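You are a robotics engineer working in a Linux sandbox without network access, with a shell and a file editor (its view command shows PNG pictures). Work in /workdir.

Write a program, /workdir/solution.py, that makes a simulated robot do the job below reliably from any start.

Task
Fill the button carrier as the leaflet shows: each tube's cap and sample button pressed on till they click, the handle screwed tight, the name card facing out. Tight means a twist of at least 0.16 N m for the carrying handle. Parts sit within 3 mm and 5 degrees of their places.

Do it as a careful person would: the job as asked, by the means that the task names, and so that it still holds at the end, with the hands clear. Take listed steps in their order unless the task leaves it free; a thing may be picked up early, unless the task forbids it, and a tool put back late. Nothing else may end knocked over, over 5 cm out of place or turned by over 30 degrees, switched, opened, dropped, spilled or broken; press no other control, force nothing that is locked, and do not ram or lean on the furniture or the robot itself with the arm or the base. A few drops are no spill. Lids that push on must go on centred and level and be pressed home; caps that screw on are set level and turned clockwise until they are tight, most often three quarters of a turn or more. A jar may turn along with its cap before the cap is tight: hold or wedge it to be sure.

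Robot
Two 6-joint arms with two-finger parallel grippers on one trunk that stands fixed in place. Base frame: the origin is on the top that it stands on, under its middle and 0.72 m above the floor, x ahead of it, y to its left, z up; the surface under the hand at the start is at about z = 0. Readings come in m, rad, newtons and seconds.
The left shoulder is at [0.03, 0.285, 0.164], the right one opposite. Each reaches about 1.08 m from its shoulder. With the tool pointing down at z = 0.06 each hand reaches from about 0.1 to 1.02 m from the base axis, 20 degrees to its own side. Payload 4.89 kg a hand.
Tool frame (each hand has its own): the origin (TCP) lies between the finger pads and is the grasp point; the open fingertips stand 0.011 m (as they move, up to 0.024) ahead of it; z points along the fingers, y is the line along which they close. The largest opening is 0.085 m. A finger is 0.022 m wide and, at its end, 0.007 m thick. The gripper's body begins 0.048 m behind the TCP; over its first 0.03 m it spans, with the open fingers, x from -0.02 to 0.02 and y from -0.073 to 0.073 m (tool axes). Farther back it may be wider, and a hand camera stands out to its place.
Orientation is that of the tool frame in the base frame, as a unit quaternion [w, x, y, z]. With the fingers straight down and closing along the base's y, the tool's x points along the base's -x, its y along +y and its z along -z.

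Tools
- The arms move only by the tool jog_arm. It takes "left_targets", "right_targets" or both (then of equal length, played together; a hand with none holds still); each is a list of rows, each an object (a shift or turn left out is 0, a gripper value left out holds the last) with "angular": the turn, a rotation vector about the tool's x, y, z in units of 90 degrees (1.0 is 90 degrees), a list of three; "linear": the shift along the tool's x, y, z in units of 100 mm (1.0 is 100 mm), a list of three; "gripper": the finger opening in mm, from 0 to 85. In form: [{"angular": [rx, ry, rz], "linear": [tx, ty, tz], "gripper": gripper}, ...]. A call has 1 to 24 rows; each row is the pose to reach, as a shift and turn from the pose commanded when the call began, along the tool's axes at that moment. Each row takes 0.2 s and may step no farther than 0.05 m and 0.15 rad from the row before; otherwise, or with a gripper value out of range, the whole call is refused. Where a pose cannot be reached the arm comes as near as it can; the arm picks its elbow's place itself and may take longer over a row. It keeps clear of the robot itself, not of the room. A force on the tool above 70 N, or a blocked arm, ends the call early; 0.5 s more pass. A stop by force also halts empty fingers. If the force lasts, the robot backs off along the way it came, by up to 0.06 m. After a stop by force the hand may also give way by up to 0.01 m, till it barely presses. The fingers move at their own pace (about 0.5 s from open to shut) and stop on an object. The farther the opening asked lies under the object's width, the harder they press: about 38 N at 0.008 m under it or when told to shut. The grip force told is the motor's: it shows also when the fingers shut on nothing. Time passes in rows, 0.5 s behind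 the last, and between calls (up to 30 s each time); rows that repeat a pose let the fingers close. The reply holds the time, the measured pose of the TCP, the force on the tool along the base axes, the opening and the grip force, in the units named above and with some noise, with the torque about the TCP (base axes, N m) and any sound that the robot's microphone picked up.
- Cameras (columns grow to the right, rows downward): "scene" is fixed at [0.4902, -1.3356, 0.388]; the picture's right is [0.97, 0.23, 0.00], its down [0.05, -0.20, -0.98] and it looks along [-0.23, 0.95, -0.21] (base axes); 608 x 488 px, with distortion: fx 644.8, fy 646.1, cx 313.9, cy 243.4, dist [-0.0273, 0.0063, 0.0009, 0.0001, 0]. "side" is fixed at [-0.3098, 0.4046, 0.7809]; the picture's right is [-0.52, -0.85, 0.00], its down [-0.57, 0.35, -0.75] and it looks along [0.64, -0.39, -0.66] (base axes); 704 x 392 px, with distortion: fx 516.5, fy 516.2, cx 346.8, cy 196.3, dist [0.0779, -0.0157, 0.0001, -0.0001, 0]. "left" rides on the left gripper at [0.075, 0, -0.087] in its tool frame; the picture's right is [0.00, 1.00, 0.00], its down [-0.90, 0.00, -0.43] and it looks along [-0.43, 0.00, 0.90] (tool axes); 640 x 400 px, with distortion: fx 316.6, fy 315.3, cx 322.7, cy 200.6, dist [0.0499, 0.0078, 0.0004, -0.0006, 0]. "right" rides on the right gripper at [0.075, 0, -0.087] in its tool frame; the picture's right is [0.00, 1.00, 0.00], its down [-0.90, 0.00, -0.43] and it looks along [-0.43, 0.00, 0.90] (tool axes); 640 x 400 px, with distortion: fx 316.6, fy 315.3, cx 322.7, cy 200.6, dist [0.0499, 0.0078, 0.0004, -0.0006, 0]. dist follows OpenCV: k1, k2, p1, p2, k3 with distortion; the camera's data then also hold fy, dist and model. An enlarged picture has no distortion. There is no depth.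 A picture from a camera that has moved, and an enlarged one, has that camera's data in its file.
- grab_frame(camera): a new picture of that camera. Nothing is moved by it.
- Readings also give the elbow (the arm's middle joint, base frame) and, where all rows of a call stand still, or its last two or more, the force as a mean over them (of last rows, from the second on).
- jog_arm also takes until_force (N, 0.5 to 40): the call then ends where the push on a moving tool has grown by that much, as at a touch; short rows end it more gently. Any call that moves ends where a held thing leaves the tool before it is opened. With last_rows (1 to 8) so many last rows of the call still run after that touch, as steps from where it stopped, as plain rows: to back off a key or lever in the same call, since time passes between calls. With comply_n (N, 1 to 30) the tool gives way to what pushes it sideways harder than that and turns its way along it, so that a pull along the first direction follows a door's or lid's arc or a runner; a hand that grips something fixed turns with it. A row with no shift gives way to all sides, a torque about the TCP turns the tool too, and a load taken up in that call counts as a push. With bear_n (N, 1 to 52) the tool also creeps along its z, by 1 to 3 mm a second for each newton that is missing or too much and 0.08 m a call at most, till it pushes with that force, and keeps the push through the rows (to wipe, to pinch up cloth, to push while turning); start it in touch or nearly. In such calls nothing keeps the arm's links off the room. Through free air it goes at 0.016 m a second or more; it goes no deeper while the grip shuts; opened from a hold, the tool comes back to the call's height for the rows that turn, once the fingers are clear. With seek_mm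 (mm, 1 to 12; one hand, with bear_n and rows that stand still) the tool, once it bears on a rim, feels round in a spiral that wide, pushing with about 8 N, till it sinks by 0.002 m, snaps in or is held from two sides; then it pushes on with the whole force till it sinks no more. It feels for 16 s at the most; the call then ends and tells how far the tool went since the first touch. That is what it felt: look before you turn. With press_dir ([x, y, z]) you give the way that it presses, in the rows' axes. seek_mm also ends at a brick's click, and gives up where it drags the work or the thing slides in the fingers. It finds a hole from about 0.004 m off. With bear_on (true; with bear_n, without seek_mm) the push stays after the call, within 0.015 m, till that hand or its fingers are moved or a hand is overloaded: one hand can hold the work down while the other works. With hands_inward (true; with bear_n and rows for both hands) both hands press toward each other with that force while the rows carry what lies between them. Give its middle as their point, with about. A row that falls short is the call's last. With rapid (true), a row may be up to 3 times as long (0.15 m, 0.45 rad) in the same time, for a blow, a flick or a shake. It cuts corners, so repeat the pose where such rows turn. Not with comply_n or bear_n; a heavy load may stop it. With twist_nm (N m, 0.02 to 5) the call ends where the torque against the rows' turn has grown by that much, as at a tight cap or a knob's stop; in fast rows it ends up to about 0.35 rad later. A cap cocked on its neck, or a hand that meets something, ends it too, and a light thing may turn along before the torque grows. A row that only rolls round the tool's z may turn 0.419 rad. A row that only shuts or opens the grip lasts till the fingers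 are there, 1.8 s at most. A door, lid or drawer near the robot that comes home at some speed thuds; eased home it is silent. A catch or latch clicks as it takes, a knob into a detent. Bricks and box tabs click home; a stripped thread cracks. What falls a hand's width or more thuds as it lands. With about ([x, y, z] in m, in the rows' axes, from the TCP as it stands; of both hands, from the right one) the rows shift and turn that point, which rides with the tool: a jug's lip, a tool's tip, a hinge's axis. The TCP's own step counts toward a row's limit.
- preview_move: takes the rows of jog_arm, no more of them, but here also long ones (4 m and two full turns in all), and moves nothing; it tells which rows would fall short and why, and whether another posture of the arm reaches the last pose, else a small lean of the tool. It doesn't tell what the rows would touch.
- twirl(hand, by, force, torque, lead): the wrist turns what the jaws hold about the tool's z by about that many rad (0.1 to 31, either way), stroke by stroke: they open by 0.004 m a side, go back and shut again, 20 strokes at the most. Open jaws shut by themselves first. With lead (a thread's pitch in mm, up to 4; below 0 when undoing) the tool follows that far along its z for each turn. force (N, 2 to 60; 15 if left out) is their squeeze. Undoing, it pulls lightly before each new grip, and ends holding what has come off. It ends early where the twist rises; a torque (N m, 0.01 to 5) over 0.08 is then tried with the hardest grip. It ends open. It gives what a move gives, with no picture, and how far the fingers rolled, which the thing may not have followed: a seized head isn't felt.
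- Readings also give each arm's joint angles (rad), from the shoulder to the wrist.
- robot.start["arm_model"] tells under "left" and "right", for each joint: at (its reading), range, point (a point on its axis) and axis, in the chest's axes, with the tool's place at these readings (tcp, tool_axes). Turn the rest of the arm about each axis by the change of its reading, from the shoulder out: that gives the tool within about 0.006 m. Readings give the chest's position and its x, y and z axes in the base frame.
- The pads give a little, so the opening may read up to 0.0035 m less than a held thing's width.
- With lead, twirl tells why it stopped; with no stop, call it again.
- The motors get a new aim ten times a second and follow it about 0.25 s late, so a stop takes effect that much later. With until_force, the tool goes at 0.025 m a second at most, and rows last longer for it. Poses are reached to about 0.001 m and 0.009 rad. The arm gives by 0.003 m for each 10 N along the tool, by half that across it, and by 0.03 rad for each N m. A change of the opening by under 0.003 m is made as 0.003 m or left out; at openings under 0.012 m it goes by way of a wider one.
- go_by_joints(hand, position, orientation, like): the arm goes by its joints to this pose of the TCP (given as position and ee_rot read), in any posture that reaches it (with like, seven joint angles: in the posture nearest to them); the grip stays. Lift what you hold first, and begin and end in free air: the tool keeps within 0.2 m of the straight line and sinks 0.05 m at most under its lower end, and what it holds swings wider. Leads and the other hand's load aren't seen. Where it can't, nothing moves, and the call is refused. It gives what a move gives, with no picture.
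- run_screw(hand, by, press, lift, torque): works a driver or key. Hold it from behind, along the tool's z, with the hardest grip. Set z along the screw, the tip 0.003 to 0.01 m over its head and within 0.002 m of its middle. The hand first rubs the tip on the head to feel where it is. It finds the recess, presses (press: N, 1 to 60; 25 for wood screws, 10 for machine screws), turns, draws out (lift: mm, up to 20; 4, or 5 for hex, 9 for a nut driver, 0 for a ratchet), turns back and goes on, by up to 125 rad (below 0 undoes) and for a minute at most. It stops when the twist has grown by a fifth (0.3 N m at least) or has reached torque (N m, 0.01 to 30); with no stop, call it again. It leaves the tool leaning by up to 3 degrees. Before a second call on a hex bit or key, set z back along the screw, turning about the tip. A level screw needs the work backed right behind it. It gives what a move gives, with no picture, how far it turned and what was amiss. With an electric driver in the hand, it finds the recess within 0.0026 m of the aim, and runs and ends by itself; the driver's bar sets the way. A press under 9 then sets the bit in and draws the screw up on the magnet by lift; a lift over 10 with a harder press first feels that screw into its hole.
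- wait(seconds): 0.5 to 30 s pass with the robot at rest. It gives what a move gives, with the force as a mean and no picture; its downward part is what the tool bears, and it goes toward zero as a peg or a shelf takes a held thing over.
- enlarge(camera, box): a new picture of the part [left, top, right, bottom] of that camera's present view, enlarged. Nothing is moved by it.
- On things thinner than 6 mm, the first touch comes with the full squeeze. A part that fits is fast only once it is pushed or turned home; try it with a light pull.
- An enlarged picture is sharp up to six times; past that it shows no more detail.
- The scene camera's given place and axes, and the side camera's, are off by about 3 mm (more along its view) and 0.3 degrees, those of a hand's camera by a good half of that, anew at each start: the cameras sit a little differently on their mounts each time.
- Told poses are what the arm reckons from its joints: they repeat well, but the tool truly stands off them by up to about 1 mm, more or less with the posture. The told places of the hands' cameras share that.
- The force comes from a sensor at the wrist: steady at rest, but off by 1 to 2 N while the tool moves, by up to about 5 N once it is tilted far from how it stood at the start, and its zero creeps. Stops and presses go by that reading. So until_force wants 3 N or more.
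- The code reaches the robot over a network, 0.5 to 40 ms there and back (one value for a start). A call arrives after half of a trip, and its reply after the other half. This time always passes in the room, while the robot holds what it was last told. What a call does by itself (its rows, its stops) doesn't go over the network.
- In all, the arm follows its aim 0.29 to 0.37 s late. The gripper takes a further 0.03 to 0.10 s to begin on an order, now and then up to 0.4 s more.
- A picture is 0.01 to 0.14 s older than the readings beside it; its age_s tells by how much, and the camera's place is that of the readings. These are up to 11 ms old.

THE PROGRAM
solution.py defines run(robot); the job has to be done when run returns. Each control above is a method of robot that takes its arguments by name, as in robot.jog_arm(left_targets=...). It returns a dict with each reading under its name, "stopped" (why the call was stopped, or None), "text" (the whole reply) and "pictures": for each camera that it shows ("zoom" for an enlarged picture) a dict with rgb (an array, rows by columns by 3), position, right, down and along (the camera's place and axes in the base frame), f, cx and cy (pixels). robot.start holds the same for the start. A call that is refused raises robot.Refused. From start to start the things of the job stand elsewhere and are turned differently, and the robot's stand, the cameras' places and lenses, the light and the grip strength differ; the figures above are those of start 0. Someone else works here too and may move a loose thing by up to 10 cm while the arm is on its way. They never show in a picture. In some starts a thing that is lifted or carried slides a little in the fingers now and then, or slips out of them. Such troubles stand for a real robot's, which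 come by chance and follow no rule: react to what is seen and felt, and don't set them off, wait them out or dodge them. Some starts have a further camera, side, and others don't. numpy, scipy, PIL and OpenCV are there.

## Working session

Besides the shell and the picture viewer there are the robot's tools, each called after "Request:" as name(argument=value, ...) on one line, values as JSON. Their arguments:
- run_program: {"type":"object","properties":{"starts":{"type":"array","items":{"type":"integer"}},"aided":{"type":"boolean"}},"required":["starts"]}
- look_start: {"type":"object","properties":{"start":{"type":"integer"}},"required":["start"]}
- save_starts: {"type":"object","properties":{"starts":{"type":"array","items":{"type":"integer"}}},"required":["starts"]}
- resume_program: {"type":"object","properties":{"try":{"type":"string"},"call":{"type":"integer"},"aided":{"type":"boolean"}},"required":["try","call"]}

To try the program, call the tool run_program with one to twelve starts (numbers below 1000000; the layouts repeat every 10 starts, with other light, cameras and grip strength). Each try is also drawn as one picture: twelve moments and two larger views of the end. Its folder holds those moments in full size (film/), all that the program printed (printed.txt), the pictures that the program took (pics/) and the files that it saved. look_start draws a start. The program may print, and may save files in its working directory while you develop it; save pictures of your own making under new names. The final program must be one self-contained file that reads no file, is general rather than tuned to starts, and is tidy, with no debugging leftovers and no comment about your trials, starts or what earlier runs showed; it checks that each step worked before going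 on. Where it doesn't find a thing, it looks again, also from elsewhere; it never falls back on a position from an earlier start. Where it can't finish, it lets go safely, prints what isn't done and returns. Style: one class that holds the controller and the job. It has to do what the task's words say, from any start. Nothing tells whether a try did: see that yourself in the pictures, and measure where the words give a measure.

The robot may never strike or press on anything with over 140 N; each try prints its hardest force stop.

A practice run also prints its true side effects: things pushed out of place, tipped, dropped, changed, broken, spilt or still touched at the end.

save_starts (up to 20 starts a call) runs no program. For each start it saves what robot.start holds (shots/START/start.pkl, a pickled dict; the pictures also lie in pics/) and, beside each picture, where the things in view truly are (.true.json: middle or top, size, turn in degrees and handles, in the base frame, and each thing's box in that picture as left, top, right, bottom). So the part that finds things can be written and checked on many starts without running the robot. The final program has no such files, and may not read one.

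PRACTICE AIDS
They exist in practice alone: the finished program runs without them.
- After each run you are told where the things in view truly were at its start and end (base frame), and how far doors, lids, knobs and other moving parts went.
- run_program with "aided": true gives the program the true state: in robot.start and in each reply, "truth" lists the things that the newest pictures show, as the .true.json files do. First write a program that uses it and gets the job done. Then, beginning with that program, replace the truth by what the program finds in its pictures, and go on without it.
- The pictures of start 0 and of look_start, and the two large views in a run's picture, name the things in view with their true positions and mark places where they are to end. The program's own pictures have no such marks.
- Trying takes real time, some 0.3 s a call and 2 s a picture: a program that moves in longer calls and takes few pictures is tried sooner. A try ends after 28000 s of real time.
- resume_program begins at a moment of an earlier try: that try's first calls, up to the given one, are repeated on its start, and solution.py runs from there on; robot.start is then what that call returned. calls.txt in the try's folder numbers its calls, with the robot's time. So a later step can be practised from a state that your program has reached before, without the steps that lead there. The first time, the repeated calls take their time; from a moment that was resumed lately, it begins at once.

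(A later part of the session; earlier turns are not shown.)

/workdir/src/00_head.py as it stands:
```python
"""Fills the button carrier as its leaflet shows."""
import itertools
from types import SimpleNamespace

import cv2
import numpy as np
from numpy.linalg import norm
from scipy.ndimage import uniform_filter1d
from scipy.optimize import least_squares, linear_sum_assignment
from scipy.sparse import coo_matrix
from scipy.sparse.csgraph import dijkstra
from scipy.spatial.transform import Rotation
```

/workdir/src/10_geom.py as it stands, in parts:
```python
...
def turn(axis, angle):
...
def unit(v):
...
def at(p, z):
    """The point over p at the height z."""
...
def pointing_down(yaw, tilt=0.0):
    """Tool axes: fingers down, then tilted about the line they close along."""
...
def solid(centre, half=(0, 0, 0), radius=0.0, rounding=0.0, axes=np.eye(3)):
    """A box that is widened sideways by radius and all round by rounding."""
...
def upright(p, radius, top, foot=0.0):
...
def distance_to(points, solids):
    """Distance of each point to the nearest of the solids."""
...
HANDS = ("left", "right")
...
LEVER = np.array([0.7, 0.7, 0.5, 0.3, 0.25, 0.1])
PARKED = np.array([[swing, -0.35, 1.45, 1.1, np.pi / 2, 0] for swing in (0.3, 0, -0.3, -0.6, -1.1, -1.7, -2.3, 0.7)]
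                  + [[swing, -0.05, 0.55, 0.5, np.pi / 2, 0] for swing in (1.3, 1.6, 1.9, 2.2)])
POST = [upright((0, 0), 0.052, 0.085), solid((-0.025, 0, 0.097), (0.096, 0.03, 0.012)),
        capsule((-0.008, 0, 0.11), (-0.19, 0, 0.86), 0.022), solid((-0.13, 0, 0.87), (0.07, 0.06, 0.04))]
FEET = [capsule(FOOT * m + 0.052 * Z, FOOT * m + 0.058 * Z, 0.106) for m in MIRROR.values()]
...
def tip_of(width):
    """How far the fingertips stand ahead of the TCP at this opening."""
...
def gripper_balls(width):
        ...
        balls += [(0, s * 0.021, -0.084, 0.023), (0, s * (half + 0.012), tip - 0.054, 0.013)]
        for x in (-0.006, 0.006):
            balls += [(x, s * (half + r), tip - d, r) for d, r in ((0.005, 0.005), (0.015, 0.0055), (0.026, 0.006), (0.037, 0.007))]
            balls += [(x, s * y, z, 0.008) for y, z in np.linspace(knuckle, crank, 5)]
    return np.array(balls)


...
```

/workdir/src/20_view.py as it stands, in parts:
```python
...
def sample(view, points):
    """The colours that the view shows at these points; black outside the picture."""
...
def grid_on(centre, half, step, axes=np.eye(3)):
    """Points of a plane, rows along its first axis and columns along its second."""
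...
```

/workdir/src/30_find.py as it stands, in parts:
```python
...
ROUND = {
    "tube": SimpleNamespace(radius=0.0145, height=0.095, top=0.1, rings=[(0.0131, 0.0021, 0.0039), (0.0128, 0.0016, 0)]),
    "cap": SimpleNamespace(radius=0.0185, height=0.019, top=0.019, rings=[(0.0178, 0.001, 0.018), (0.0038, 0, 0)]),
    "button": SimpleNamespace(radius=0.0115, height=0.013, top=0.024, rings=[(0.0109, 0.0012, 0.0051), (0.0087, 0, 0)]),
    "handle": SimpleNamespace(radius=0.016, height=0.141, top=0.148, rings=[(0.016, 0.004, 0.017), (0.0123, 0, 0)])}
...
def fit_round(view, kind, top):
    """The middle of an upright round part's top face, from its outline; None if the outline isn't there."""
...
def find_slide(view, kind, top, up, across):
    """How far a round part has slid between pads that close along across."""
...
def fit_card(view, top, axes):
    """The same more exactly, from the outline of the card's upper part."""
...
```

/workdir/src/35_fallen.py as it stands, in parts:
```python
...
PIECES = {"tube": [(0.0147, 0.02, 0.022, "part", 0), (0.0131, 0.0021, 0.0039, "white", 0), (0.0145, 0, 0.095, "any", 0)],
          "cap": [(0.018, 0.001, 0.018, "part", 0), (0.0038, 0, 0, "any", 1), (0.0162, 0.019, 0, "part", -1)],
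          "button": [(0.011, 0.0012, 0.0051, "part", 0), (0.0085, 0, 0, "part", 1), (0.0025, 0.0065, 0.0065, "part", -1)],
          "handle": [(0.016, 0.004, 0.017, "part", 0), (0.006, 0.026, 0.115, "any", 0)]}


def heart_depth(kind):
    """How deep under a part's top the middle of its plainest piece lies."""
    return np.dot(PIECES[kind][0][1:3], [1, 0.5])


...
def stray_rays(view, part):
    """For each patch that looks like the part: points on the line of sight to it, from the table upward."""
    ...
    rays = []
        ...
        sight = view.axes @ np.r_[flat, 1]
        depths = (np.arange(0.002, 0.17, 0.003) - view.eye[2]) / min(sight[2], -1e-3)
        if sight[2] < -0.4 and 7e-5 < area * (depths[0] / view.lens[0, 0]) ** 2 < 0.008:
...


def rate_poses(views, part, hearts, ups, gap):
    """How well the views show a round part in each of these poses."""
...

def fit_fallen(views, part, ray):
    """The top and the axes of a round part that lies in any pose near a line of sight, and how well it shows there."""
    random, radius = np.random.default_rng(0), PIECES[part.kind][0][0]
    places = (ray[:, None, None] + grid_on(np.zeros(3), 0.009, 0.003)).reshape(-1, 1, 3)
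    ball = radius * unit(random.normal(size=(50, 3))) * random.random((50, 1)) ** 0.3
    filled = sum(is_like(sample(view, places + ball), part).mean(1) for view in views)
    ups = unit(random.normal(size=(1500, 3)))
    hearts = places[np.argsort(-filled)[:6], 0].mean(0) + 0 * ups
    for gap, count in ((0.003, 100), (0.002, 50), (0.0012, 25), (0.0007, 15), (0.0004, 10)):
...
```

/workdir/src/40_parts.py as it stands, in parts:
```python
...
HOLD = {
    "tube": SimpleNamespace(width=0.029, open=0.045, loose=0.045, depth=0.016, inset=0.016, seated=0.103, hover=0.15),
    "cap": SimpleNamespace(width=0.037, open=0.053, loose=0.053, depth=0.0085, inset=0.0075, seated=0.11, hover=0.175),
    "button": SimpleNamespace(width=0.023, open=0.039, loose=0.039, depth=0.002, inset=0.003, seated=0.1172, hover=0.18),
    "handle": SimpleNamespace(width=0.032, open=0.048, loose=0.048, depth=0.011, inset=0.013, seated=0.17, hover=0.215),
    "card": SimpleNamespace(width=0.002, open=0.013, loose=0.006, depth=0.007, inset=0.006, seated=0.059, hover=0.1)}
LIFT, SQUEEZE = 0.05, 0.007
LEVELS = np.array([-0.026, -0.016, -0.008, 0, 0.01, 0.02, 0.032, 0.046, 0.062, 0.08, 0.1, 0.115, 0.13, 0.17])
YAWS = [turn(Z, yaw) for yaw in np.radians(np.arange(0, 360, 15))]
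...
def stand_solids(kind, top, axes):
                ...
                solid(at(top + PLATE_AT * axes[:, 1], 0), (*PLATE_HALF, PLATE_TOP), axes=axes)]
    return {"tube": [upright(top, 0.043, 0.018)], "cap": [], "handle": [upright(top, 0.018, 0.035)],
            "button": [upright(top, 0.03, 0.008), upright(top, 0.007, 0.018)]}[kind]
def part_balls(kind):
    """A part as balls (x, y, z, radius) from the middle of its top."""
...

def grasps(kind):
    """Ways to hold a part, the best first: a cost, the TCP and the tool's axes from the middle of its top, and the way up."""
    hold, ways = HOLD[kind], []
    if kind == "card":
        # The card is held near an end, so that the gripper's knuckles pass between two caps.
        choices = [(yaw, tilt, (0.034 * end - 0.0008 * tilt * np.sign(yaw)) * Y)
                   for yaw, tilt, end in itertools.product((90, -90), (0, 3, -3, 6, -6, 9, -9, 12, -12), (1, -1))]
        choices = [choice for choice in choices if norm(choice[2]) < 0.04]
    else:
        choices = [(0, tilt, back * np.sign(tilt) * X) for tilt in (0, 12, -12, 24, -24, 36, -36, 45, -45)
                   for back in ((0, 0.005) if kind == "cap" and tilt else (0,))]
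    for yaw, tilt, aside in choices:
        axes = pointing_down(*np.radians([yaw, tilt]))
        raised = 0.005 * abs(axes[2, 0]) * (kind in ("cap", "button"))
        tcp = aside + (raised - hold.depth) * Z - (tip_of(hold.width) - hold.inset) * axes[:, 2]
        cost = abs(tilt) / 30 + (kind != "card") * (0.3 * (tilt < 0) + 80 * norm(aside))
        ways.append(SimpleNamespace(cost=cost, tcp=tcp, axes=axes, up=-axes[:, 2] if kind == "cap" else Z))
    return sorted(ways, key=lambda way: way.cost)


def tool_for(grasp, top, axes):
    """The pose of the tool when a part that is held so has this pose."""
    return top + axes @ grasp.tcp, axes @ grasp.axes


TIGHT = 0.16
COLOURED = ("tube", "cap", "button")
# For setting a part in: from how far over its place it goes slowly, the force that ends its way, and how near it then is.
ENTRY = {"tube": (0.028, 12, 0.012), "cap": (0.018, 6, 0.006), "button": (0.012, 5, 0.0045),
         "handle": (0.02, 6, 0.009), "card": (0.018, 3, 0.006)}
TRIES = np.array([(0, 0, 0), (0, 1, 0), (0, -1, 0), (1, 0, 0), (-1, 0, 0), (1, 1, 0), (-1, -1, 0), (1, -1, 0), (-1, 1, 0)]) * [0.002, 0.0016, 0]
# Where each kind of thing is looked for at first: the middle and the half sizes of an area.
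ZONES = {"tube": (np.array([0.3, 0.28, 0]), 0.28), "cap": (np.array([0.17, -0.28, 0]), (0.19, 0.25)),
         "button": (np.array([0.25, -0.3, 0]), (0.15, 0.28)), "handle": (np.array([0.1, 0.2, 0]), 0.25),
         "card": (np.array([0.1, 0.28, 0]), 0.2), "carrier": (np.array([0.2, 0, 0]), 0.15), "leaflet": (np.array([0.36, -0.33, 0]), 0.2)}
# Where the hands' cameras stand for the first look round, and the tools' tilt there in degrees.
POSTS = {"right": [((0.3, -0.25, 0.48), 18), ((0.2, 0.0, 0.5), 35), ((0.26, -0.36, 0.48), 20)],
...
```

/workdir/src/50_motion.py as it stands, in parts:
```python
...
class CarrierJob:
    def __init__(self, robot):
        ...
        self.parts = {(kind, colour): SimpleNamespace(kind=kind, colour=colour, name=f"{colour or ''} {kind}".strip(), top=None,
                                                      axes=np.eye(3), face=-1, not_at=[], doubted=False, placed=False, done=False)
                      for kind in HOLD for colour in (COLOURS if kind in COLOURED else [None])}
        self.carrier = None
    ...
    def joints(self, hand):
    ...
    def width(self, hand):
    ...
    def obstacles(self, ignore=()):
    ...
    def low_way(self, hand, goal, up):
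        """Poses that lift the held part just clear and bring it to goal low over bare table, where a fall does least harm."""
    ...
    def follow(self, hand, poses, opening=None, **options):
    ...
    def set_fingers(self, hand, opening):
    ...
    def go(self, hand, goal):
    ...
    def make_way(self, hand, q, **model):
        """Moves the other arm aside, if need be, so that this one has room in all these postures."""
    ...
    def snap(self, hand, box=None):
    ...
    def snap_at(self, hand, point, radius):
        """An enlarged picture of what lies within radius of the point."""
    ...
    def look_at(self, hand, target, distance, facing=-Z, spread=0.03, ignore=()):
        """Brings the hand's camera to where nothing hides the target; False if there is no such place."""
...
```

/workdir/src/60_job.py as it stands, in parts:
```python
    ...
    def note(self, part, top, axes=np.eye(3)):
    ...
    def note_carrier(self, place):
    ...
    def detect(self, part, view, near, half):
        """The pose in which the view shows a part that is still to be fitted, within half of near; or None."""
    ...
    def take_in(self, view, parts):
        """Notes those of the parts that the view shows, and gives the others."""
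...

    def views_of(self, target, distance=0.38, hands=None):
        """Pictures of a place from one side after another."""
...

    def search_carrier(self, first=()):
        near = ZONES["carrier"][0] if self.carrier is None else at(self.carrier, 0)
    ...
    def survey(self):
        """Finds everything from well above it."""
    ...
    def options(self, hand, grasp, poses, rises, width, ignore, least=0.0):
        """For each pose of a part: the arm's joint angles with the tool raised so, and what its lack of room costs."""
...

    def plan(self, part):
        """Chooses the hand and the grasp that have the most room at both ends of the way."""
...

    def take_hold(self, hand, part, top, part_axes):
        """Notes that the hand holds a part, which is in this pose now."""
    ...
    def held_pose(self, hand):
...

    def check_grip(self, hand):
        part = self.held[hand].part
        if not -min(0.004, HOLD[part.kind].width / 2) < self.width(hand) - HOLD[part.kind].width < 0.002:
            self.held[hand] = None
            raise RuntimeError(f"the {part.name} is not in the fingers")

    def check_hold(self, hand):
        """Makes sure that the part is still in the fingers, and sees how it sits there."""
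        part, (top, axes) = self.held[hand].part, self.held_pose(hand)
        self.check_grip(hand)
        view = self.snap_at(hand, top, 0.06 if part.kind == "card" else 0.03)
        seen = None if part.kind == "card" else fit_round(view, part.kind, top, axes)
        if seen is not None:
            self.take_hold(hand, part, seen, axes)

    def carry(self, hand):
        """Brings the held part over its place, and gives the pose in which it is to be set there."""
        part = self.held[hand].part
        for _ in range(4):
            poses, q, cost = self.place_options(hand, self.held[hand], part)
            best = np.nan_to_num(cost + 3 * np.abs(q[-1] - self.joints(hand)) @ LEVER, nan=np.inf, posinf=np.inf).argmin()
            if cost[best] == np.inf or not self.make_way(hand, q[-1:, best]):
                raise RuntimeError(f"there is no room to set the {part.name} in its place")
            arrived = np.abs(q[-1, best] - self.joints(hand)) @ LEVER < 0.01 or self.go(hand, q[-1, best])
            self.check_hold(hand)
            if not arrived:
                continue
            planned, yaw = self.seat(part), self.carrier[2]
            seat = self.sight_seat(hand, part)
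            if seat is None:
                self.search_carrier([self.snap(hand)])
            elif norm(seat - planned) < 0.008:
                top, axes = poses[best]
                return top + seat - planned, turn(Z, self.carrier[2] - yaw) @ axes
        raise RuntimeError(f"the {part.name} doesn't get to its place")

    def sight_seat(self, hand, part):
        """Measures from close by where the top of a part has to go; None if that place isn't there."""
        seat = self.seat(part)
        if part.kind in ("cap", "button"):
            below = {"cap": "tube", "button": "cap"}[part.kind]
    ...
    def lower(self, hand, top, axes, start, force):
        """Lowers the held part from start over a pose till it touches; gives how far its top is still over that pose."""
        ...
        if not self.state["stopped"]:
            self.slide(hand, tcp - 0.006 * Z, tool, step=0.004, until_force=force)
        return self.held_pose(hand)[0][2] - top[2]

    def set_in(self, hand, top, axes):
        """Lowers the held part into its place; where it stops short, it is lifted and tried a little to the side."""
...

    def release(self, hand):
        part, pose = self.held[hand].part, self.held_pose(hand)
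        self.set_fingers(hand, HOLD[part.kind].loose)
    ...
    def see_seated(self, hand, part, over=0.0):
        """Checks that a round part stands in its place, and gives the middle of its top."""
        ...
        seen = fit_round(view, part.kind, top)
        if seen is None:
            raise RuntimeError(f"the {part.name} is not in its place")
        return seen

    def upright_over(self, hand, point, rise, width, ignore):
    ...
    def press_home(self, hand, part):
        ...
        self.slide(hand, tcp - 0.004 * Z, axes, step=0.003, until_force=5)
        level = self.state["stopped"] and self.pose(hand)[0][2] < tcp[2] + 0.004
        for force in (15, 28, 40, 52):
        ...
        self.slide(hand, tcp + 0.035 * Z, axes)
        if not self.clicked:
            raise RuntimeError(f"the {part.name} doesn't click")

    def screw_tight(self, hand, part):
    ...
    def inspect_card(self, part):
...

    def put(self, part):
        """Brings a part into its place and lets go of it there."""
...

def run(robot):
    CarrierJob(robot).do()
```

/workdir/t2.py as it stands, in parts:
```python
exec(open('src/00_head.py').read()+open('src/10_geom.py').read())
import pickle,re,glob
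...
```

View /workdir/v/a.png

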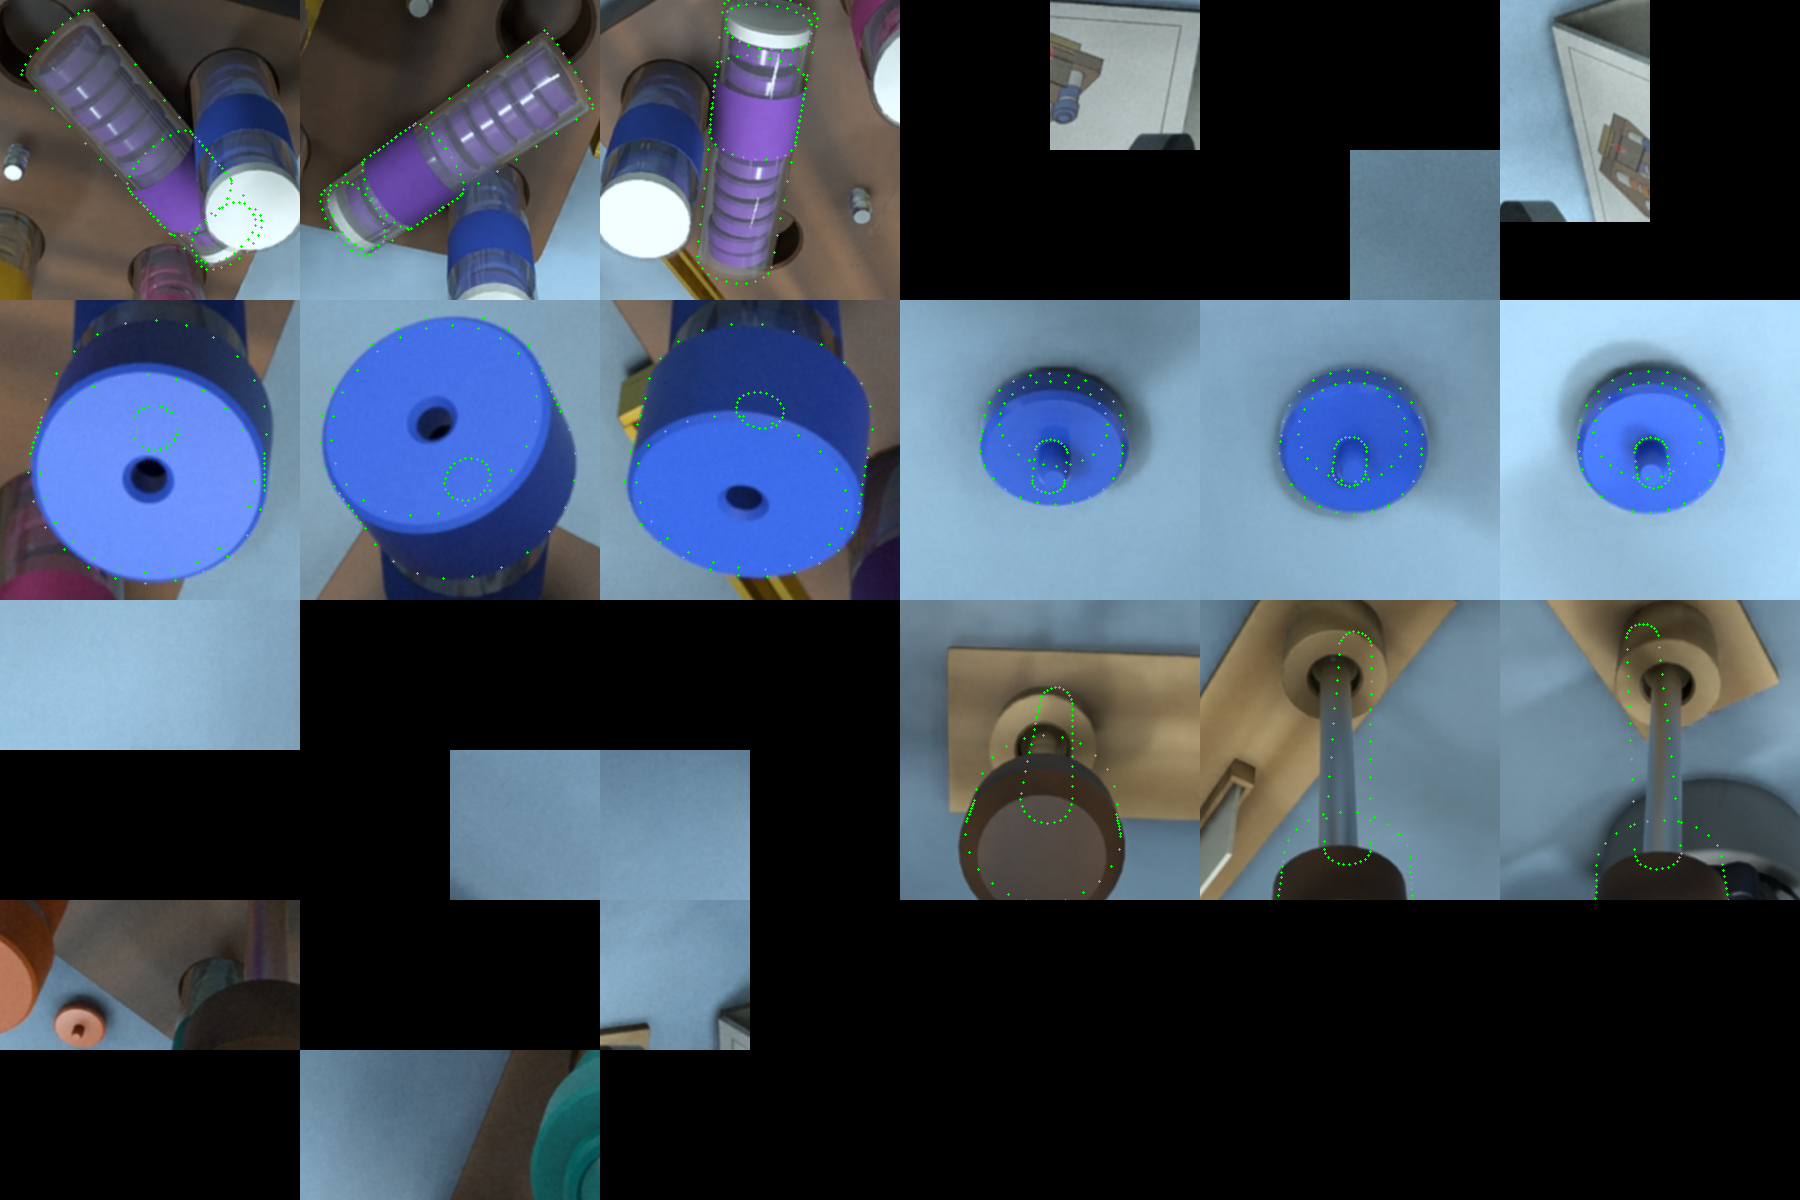

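```bash
cd /workdir && cp -r src src_v2 && python3 - <<'EOF'
def sub(f,pairs):
    s=open(f).read()
    for a,b in pairs:
        assert a in s,(f,a)
        s=s.replace(a,b)
    open(f,'w').write(s)
def between(f,a,b,new):
    s=open(f).read(); i=s.index(a); k=s.index(b,i) if b else len(s)
    open(f,'w').write(s[:i]+new+s[k:])

sub('src/10_geom.py',[("""        for x in (-0.006, 0.006):
""","""        for x in (-0.006, 0.006):
            balls += [(1.5 * x, s * (half + 0.003), tip - 0.002, 0.002)]
""")])
sub('src/35_fallen.py',[('(0.0038, 0, 0, "any", 1), (0.0162, 0.019, 0, "part", -1)','(0.0027, 0.001, 0, "any", 1), (0.0162, 0.019, 0, "any", -1)'),
 ('(0.006, 0.026, 0.115, "any", 0)','(0.0045, 0.028, 0.1, "any", 0)'),
 ('def fit_fallen(views, part, ray):\n    """The top and the axes of a round part that lies in any pose near a line of sight, and how well it shows there."""',
  'def fit_fallen(views, part, places):\n    """The top and the axes of a round part that lies in any pose near one of the places, and how well it shows there."""'),
 ("    places = (ray[:, None, None] + grid_on(np.zeros(3), 0.009, 0.003)).reshape(-1, 1, 3)\n",""),
 ("sample(view, places + ball)","sample(view, places[:, None] + ball)"),("[:6], 0].mean(0)","[:6]].mean(0)"),
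 ("depths = (np.arange(0.002, 0.17, 0.003) - view.eye[2])","depths = (HEIGHTS - view.eye[2])"),
 ("\n\n\ndef heart_depth","\nHEIGHTS = np.arange(0.002, 0.17, 0.003)\n\n\ndef heart_depth")])
open('src/35_fallen.py','a').write('''

def refit_fallen(view, part):
    """The top of a fallen round part, more exactly from one close view; None if it isn't there any more."""
    up, shifts = part.axes[:, 2], grid_on(np.zeros(3), 0.004, 0.00025).reshape(-1, 3)
    score = rate_poses([view], part, part.top - heart_depth(part.kind) * up + shifts, up + 0 * shifts, 0.0005)
    refit_fallen.last = score.max(), np.median(score)
    return part.top + shifts[score.argmax()] if score.max() > 1.3 * np.median(score) + 0.05 else None
''')

sub('src/40_parts.py',[('depth=0.002, inset=0.003, seated=0.1172','depth=0.003, inset=0.0065, seated=0.1172'),
 ('''ENTRY = {"tube": (0.028, 12, 0.012), "cap": (0.018, 6, 0.006), "button": (0.012, 5, 0.0045),''','''ENTRY = {"tube": (0.028, 12, 0.014), "cap": (0.018, 6, 0.0035), "button": (0.012, 5, 0.005),'''),
 ])
between('src/40_parts.py','def grasps(kind):','def tool_for','''def grasps(kind):
    """Ways to hold a part that let it be set in its place, the best first.

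    Each has a cost, the TCP and the tool's axes from the middle of the part's top, and the way up.
    """
    hold, ways = HOLD[kind], []
    if kind == "card":
        # The card is held near an end, so that the gripper's knuckles pass between two caps.
        choices = [(yaw, tilt, (0.034 * end - 0.0008 * tilt * np.sign(yaw)) * Y, hold.inset)
                   for yaw, tilt, end in itertools.product((90, -90), (0, 3, -3, 6, -6, 9, -9, 12, -12), (1, -1))]
        choices = [choice for choice in choices if norm(choice[2]) < 0.04]
    else:
        choices = [(0, tilt, back * np.sign(tilt) * X, hold.inset) for tilt in (0, 12, -12, 24, -24, 36, -36, 45, -45)
                   for back in ((0, 0.005) if kind == "cap" and tilt else (0,))]
        choices += [(0, tilt, 0 * X, 0.006) for tilt in (46, -46, 55, -55) if kind != "button"]
    for yaw, tilt, aside, inset in choices:
        axes = pointing_down(*np.radians([yaw, tilt]))
        raised = 0.008 * abs(axes[2, 0]) * (kind in ("cap", "button"))
        tcp = aside + (raised - hold.depth) * Z - (tip_of(hold.width) - inset) * axes[:, 2]
        cost = abs(tilt) / 30 + (kind != "card") * (0.3 * (tilt < 0) + 80 * norm(aside))
        ways.append(SimpleNamespace(cost=cost, tcp=tcp, axes=axes, up=-axes[:, 2] if kind == "cap" else Z))
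    return sorted(ways, key=lambda way: way.cost)


def makeshift_grasps(part):
    """Ways to take a fallen round part as it lies, with the lowest edge of the fingers under the point that they grip."""
    ways = []
    for axes, tilt, depth, reach in itertools.product((part.axes, part.axes @ YAWS[12]), np.radians(np.arange(-60, 61, 15)),
                                                      FALLEN[part.kind].depths, FALLEN[part.kind].reaches):
        tool = pointing_down(np.arctan2(-axes[0, 1], axes[1, 1]), tilt)
        tcp = -reach * Z + tool @ [0.011 * np.clip(tilt / 0.4, -1, 1), 0, -tip_of(HOLD[part.kind].width)]
        ways.append(SimpleNamespace(cost=0.5 * abs(tilt) + 0.005 / reach, tcp=tcp @ axes - depth * Z, axes=axes.T @ tool, up=Z))
    return sorted(ways, key=lambda way: way.cost)


''')
sub('src/40_parts.py',[("LIFT, SQUEEZE = 0.05, 0.007\n",'''# For a fallen part: how deep under its top it can be gripped, how far the fingers may reach under that point,
# and the tilts in degrees at which it can be put down, the most useful first.
FALLEN = {"tube": SimpleNamespace(depths=(0.016, 0.048, 0.08), reaches=(0.01,), rests=(0, 90)),
          "cap": SimpleNamespace(depths=(0.0095,), reaches=(0.008, 0.014), rests=(0, 90, 180)),
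          "button": SimpleNamespace(depths=(0.0038,), reaches=(0.003, 0.007), rests=(30, 60, 68, 180)),
          "handle": SimpleNamespace(depths=(0.012,), reaches=(0.01,), rests=(90,)),
          "card": SimpleNamespace(depths=(), reaches=(), rests=(0,))}
LIFT, SQUEEZE, RACK_TOP = 0.05, 0.007, 0.018
'''),("upright(top, 0.043, 0.018)","upright(top, 0.043, RACK_TOP)")])

sub('src/50_motion.py',[("axes=np.eye(3), face=-1, not_at=[], doubted=False, placed=False, done=False)","axes=np.eye(3), face=-1, not_at=[], doubted=False,\n                                                      fallen=False, placed=False, done=False)")])

f='src/60_job.py'
between(f,'    def views_of(','    def search_carrier','''    def views_of(self, target, distance=0.38):
        """Pictures of a place from one side after another."""
        hands = sorted(HANDS, key=lambda hand: norm(self.pose(hand)[0] - target))
        for facing, hand in itertools.product((-Z - 0.2 * X, -Z + 0.4 * Y, -Z - 0.4 * Y, -Z - 0.6 * X), hands):
            if self.look_at(hand, target, distance, unit(facing)):
                yield self.snap(hand)

    def search(self, part):
        """Looks for a part round where it was last seen, and notes where its fellows are as well."""
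        if not part.fallen:
            fellows = [p for p in self.parts.values()
                       if p.kind == part.kind and p.top is not None and not (p.placed or p.fallen or p is part)]
            for view in self.views_of(at(ZONES[part.kind][0] if part.top is None else part.top, 0.03)):
                self.take_in(view, fellows)
                if not self.take_in(view, [part]):
                    return
        if part.top is None or not self.locate(part):
            raise RuntimeError(f"the {part.name} is not to be seen")

    def close_views(self, point, radius):
        """Enlarged pictures of what lies round a point, from three sides if there is room."""
        views = []
        for hand, axes in itertools.product(sorted(HANDS, key=lambda hand: norm(self.pose(hand)[0] - point)), YAWS[::8]):
            if len(views) < 3 and self.look_at(hand, point, 0.26, unit(0.65 * axes[:, 0] - Z), 0.015):
                view = self.snap_at(hand, point, radius)
                views += [view] * all(norm(view.eye - other.eye) > 0.07 for other in views)
        return views

    def leads(self, part):
        """Lines on which a fallen part may lie: under where it was last, then toward each unexplained patch of its colour."""
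        yield at(part.top, 0) + HEIGHTS[:, None] * Z, []
        alike = [p.name for p in self.parts.values() if p.colour == part.colour] + ["leaflet"] + ["carrier"] * (part.kind == "handle")
        known = [s for name in alike for s in self.things.get(name, [])] + FEET + POST
        known.append(solid(at(self.seat(self.parts["card", None]), 0.012), (0.007, 0.046, 0.012), axes=turn(Z, self.carrier[2])))
        for target in [at(part.top, 0.02)] * 3 + LOOKOUTS:
            for hand in sorted(HANDS, key=lambda hand: norm(self.pose(hand)[0] - target)):
                if self.look_at(hand, target, 0.42, unit(0.5 * turn(Z, 2 * np.pi * self.random.random()) @ X - Z)):
                    view = self.snap(hand)
                    rays = [ray for ray in stray_rays(view, part) if distance_to(ray, known).min() > 0.002 and distance_to(ray[0], [TABLE]) == 0]
                    yield from ((ray, [view]) for ray in sorted(rays, key=lambda ray: norm(ray[0] - part.top))[:2])
                    break

    def locate(self, part):
        """Finds a part that has fallen, wherever and however it lies; False if it can't."""
        self.things.pop(part.name, None)
        part.fallen, self.floor, tried = True, 0.14, []
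        alike = [s for p in self.parts.values() if p.colour == part.colour for s in self.things.get(p.name, [])]
        try:
            for ray, views in self.leads(part):
                if sum(norm(ray[5] - other) < 0.02 for other in tried) < 2:
                    tried.append(ray[5])
                    views += self.close_views(ray[18], 0.05 + 0.7 * ROUND[part.kind].height)
                    places = (ray[:, None, None] + grid_on(np.zeros(3), 0.009, 0.003)).reshape(-1, 3)
                    top, axes, score = fit_fallen(views, part, places[distance_to(places, alike) > 0]) if len(views) > 2 else (None, None, 0)
                    self.located = top, axes, score, len(views)
                    if score > 0.7 and distance_to(top, alike) > 0:
                        self.note(part, top, axes)
                        return True
            return False
        finally:
            self.floor = 0.0

''')
between(f,'    def plan(self, part):','    def take_hold','''    def rest_options(self, hand, grasp, part):
        """The same for putting a part down: a button on the empty rack, whose wood is kind to its pin, others on the bare table."""
        if part.kind == "button":
            holes = [self.things[p.name + "'s stand"][0][:3] for p in self.parts.values() if p.kind == "tube"]
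            spots = [at((a + b) / 2, RACK_TOP) for a, b in itertools.combinations(holes, 2) if 0.085 < norm(a - b) < 0.11]
        else:
            points = grid_on(0.28 * X, (0.18, 0.42), 0.03).reshape(-1, 3)
            room = distance_to(points, self.obstacles([part.name]) + POST + FEET)
            spots = points[np.argsort(norm(points - part.top, axis=1) - 6 * np.minimum(room, 0.1))[:4]]
        balls, poses, ranks = part_balls(part.kind), [], []
        for (rank, rest), sign in itertools.product(enumerate(FALLEN[part.kind].rests), (1, -1)):
            lean = turn(Y, sign * np.radians(rest))
            offset = at(-(balls[:, :3] @ lean.T).mean(0), (balls[:, 3] - balls[:, :3] @ lean[2]).max())
            if (lean @ grasp.axes)[2, 2] < -0.3 and (sign > 0 or rest % 180):
                poses += [(spot + yaw @ offset, yaw @ lean) for spot in spots for yaw in YAWS[::2]]
                ranks += [rank] * (len(poses) - len(ranks))
        if not poses:
            return [None], np.full((1, 1, 6), np.nan), np.array([np.inf])
        q, cost = self.options(hand, grasp, poses, (0 * Z, LIFT * Z, 0.015 * Z), HOLD[part.kind].loose, [part.name], -0.002)
        return poses, q, cost + 2 * np.array(ranks)

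    def best_plan(self, part, ways, targets):
        """Chooses the hand and the grasp that have the most room at both ends of the way; None if none has room."""
        starts = [(part.top, part.axes @ axes) for axes in (YAWS[:1] if part.kind == "card" else YAWS)]
        best = SimpleNamespace(cost=np.inf)
        for grasp, hand in itertools.product(ways, HANDS):
            if best.cost < grasp.cost + 0.4 and hand == HANDS[0]:
                break
            ups = np.array([axes @ grasp.up if axes[2, 2] > 0.99 else Z for _, axes in starts])
            pick, pick_cost = self.options(hand, grasp, starts, np.linspace(0 * ups, LIFT * ups, 4), HOLD[part.kind].open, [part.name])
            pick_cost += [6 * abs(axes[2] @ grasp.axes[:, 1]) for _, axes in starts]
            if np.isfinite(pick_cost).any():
                _, place, place_cost = targets(hand, grasp, part)
                moves = 0.3 * np.abs(pick[-1][:, None] - place[-1]) @ LEVER + 0.15 * (np.abs(pick[-1] - self.joints(hand)) @ LEVER)[:, None]
                cost = np.nan_to_num(grasp.cost + pick_cost[:, None] + place_cost + moves, nan=np.inf, posinf=np.inf)
                i, k = np.unravel_index(cost.argmin(), cost.shape)
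                if cost[i, k] < best.cost:
                    best = SimpleNamespace(cost=cost[i, k], hand=hand, grasp=grasp, spin=YAWS[i], up=ups[i], direct=targets == self.place_options,
                                           postures=np.vstack([place[-1, k], pick[:, i]]))
        return best if best.cost < np.inf else None

    def plan(self, part):
        """How to bring a part to its place or, failing that, to where it lies better."""
        plan = self.best_plan(part, grasps(part.kind), self.place_options) or self.best_plan(part, makeshift_grasps(part), self.rest_options)
        if plan is None:
            raise RuntimeError(f"no hand has room for the {part.name}")
        return plan

    def spot(self, hand, part):
        """The exact pose of a part that is near the hand and near where it was noted; or None."""
        if part.kind == "card":
            # From here the card shows only edge on, so its earlier measure stands unless it has moved.
            pose = fit_card(self.snap_at(hand, part.top, 0.08), part.top, part.axes)
            return (part.top, part.axes) if pose and norm(pose[0] - part.top) < 0.004 else pose
        if part.fallen:
            top = refit_fallen(self.snap_at(hand, part.top - heart_depth(part.kind) * part.axes[:, 2], 0.05), part)
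        else:
            view = self.snap_at(hand, part.top, 0.05)
            pose = self.detect(part, view, part.top, 0.025)
            top = pose and fit_round(view, part.kind, pose[0])
        return None if top is None else (top, part.axes)

    def approach(self, part):
        """Brings a hand over a part, wherever that is by then."""
        for _ in range(5):
            plan = self.plan(part)
            hand, opening = plan.hand, HOLD[part.kind].open
            if abs(self.width(hand) - opening) > 0.003:
                self.set_fingers(hand, opening)
            if not (self.make_way(hand, plan.postures, ignore=[part.name]) and self.go(hand, plan.postures[-1])):
                self.barred[hand].append(plan.postures[-1])
                continue
            expected, pose = part.top, self.spot(hand, part)
            if pose is None:
                self.search(part)
                if norm(part.top - expected) < 0.006 and part.fallen:
                    return plan
                if norm(part.top - expected) < 0.006:
                    part.not_at += [part.top] * part.doubted
                    part.doubted = True
                continue
            self.note(part, *pose)
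            if norm(part.top - expected) < 0.008:
                return plan
        raise RuntimeError(f"no hand gets to the {part.name}")

    def pick(self, part):
        """Takes a part and brings it near where the plan, which is given back, wants it."""
        plan = self.approach(part)
        hand, hold, part_axes = plan.hand, HOLD[part.kind], part.axes @ plan.spin
        tcp, axes = tool_for(plan.grasp, part.top, part_axes)
        self.go(hand, plan.postures[-1])
        if self.slide(hand, tcp + 0.9 * LIFT * plan.up, axes):
            self.slide(hand, tcp, axes, step=0.008, until_force=6)
        if norm(self.pose(hand)[0] - tcp) > 0.003:
            self.slide(hand, tcp + LIFT * plan.up)
            self.barred[hand].append(plan.postures[1])
            raise RuntimeError(f"something is in the way of the fingers at the {part.name}")
        self.set_fingers(hand, max(hold.width - SQUEEZE, 0))
        tcp, axes = self.pose(hand)
        self.take_hold(hand, part, part.top - axes[:, 1] * ((part.top - tcp) @ axes[:, 1]), part_axes)
        del self.things[part.name]
        self.check_grip(hand)
        way = self.low_way(hand, plan.postures[0], plan.up)
        if way is None:
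            self.slide(hand, tcp + LIFT * plan.up, step=0.012)
        else:
            self.follow(hand, way + way[-1:])
        self.check_grip(hand)
        return plan

''')
between(f,'    def check_grip','    def sight_seat','''    def check_grip(self, hand):
        """Makes sure that the part is in the fingers; if it isn't, the hand lets go and clears the place."""
        part = self.held[hand].part
        if not -min(0.004, HOLD[part.kind].width / 2) < self.width(hand) - HOLD[part.kind].width < 0.002:
            self.release(hand)
            part.fallen = True
            raise RuntimeError(f"the {part.name} is not in the fingers")

    def check_hold(self, hand):
        """Sees whether the upright part has slid in the fingers."""
        part, (top, axes) = self.held[hand].part, self.held_pose(hand)
        if part.kind != "card":
            slide = find_slide(self.snap_at(hand, top, 0.03), part.kind, top, axes[:, 2], self.pose(hand)[1][:, 1])
            self.take_hold(hand, part, top + slide, axes)
        self.check_grip(hand)

    def bring(self, hand, targets):
        """Brings the held part over the best of these targets, and gives that pose."""
        part = self.held[hand].part
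        for _ in range(3):
            poses, q, cost = targets(hand, self.held[hand], part)
            best = np.nan_to_num(cost + 3 * np.abs(q[-1] - self.joints(hand)) @ LEVER, nan=np.inf, posinf=np.inf).argmin()
            if cost[best] == np.inf or not self.make_way(hand, q[-1:, best]):
                break
            arrived = np.abs(q[-1, best] - self.joints(hand)) @ LEVER < 0.01 or self.go(hand, q[-1, best])
            self.check_grip(hand)
            if arrived:
                return poses[best]
        raise RuntimeError(f"there is no room to set the {part.name} down")

    def carry(self, hand):
        """Brings the held part over its place, and gives the pose in which it is to be set there."""
        part = self.held[hand].part
        for _ in range(4):
            top, axes = self.bring(hand, self.place_options)
            planned, yaw = self.seat(part), self.carrier[2]
            seat = self.sight_seat(hand, part)
            if seat is None:
                self.search_carrier([self.snap(hand)])
            elif norm(seat - planned) < 0.008:
                self.check_hold(hand)
                return top + seat - planned, turn(Z, self.carrier[2] - yaw) @ axes
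        raise RuntimeError(f"the {part.name} doesn't get to its place")

''')
sub(f,[("""            self.slide(hand, tcp - 0.006 * Z, tool, step=0.004, until_force=force)
        return""","""            self.slide(hand, tcp - 0.006 * Z, tool, step=0.004, until_force=force)
        self.check_grip(hand)
        return"""),
("""    def release(self, hand):
""","""    def set_aside(self, hand):
        \"\"\"Puts the held part down gently where there is room.\"\"\"
        self.held[hand].part.fallen = True
        self.lower(hand, *self.bring(hand, self.rest_options), 0.015, 3)
        self.release(hand)

    def release(self, hand):
"""),
("""        if seen is None:
            raise RuntimeError(f"the {part.name} is not in its place")
        return seen""","""        if seen is None:
            part.placed, part.fallen = False, True
            raise RuntimeError(f"the {part.name} is not in its place")
        return seen"""),
("""        if not self.clicked:
            raise RuntimeError(f"the {part.name} doesn't click")""","""        if not self.clicked:
            part.placed, part.fallen = bool(level), not level
            raise RuntimeError(f"the {part.name} doesn't click")"""),
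("self.pose(hand)[0][2] < tcp[2] + 0.004","self.pose(hand)[0][2] < tcp[2] + 0.003"),
])
between(f,'    def put(self, part):','def run(robot)','''    def is_seated(self, part):
        """Whether a part was last seen in its place."""
        miss = part.top - self.seat(part)
        return norm(miss[:2]) < 0.004 and abs(miss[2]) < ENTRY[part.kind][2] and part.axes[2, 2] > 0.99

    def put(self, part):
        """Brings a part into its place and lets go of it there; one that lies badly is righted first."""
        for _ in range(4):
            if part.kind == "card":
                self.inspect_card(part)
            plan = self.pick(part)
            if plan.direct:
                pose = self.carry(plan.hand)
                self.clicked = False
                self.set_in(plan.hand, *pose)
                self.release(plan.hand)
                part.placed = True
                return plan.hand
            self.set_aside(plan.hand)
            self.search(part)
        raise RuntimeError(f"the {part.name} can't be righted")

    def let_go(self):
        """Frees the hands of what they hold."""
        for hand in HANDS:
            with contextlib.suppress(RuntimeError):
                if self.held[hand]:
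                    self.set_aside(hand)

    def fit(self, part):
        """Does one part's step, again if it goes wrong."""
        hand = None
        for attempt in range(6):
            if attempt and not part.placed:
                self.search(part)
                part.placed = self.is_seated(part)
            try:
                if not part.placed:
                    hand = self.put(part)
                hand = hand or min(HANDS, key=lambda hand: norm(self.pose(hand)[0] - part.top))
                if part.kind == "handle":
                    self.screw_tight(hand, part)
                elif part.kind == "card":
                    self.see_card(hand, part)
                elif part.kind != "tube":
                    self.press_home(hand, part)
                elif not self.is_seated(part) or not attempt:
                    self.see_seated(hand, part)
                self.note_carrier(self.carrier)
                part.done = True
                return
            except (RuntimeError, self.robot.Refused) as trouble:
                print("Trying again:", trouble)
                self.let_go()
        raise RuntimeError(f"the {part.name} can't be fitted")

    def steps(self):
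        return [self.parts[kind, colour] for kind in HOLD for colour in (self.layout if kind in COLOURED else [None])]

    def do(self):
        try:
            if self.layout is None:
                self.survey()
            for part in self.steps():
                below = [p for p in self.steps()[:self.steps().index(part)] if p.colour == part.colour and p.colour]
                if not part.done and all(p.done for p in below) and not any(self.held.values()):
                    try:
                        self.fit(part)
                    except RuntimeError as trouble:
                        print("Left out:", trouble)
        except (RuntimeError, self.robot.Refused) as trouble:
            print("Stopped:", trouble)
        left = [part.name for part in self.parts.values() if not part.done]
        if left:
            print("Not done:", ", ".join(left))
        for hand in HANDS:
            if self.pose(hand)[0][2] < 0.25:
                self.go(hand, PARKED[1])


''')
sub('src/00_head.py',[("import itertools","import contextlib\nimport itertools")])
open('src/40_parts.py','a').write('''# The part of the table on which a fallen thing is looked for, and the places that are looked at for it.
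TABLE = solid((0.2, 0, 0), (0.42, 0.65, 0.01))
LOOKOUTS = [np.array([x, y, 0]) for x, y in ((0.25, 0), (0.3, 0.3), (0.22, -0.28), (0.02, -0.18), (0.02, 0.2), (0.48, 0.05), (0.3, -0.5))]
''')
EOF
./mk.sh dev
```

```text
(no output)
```

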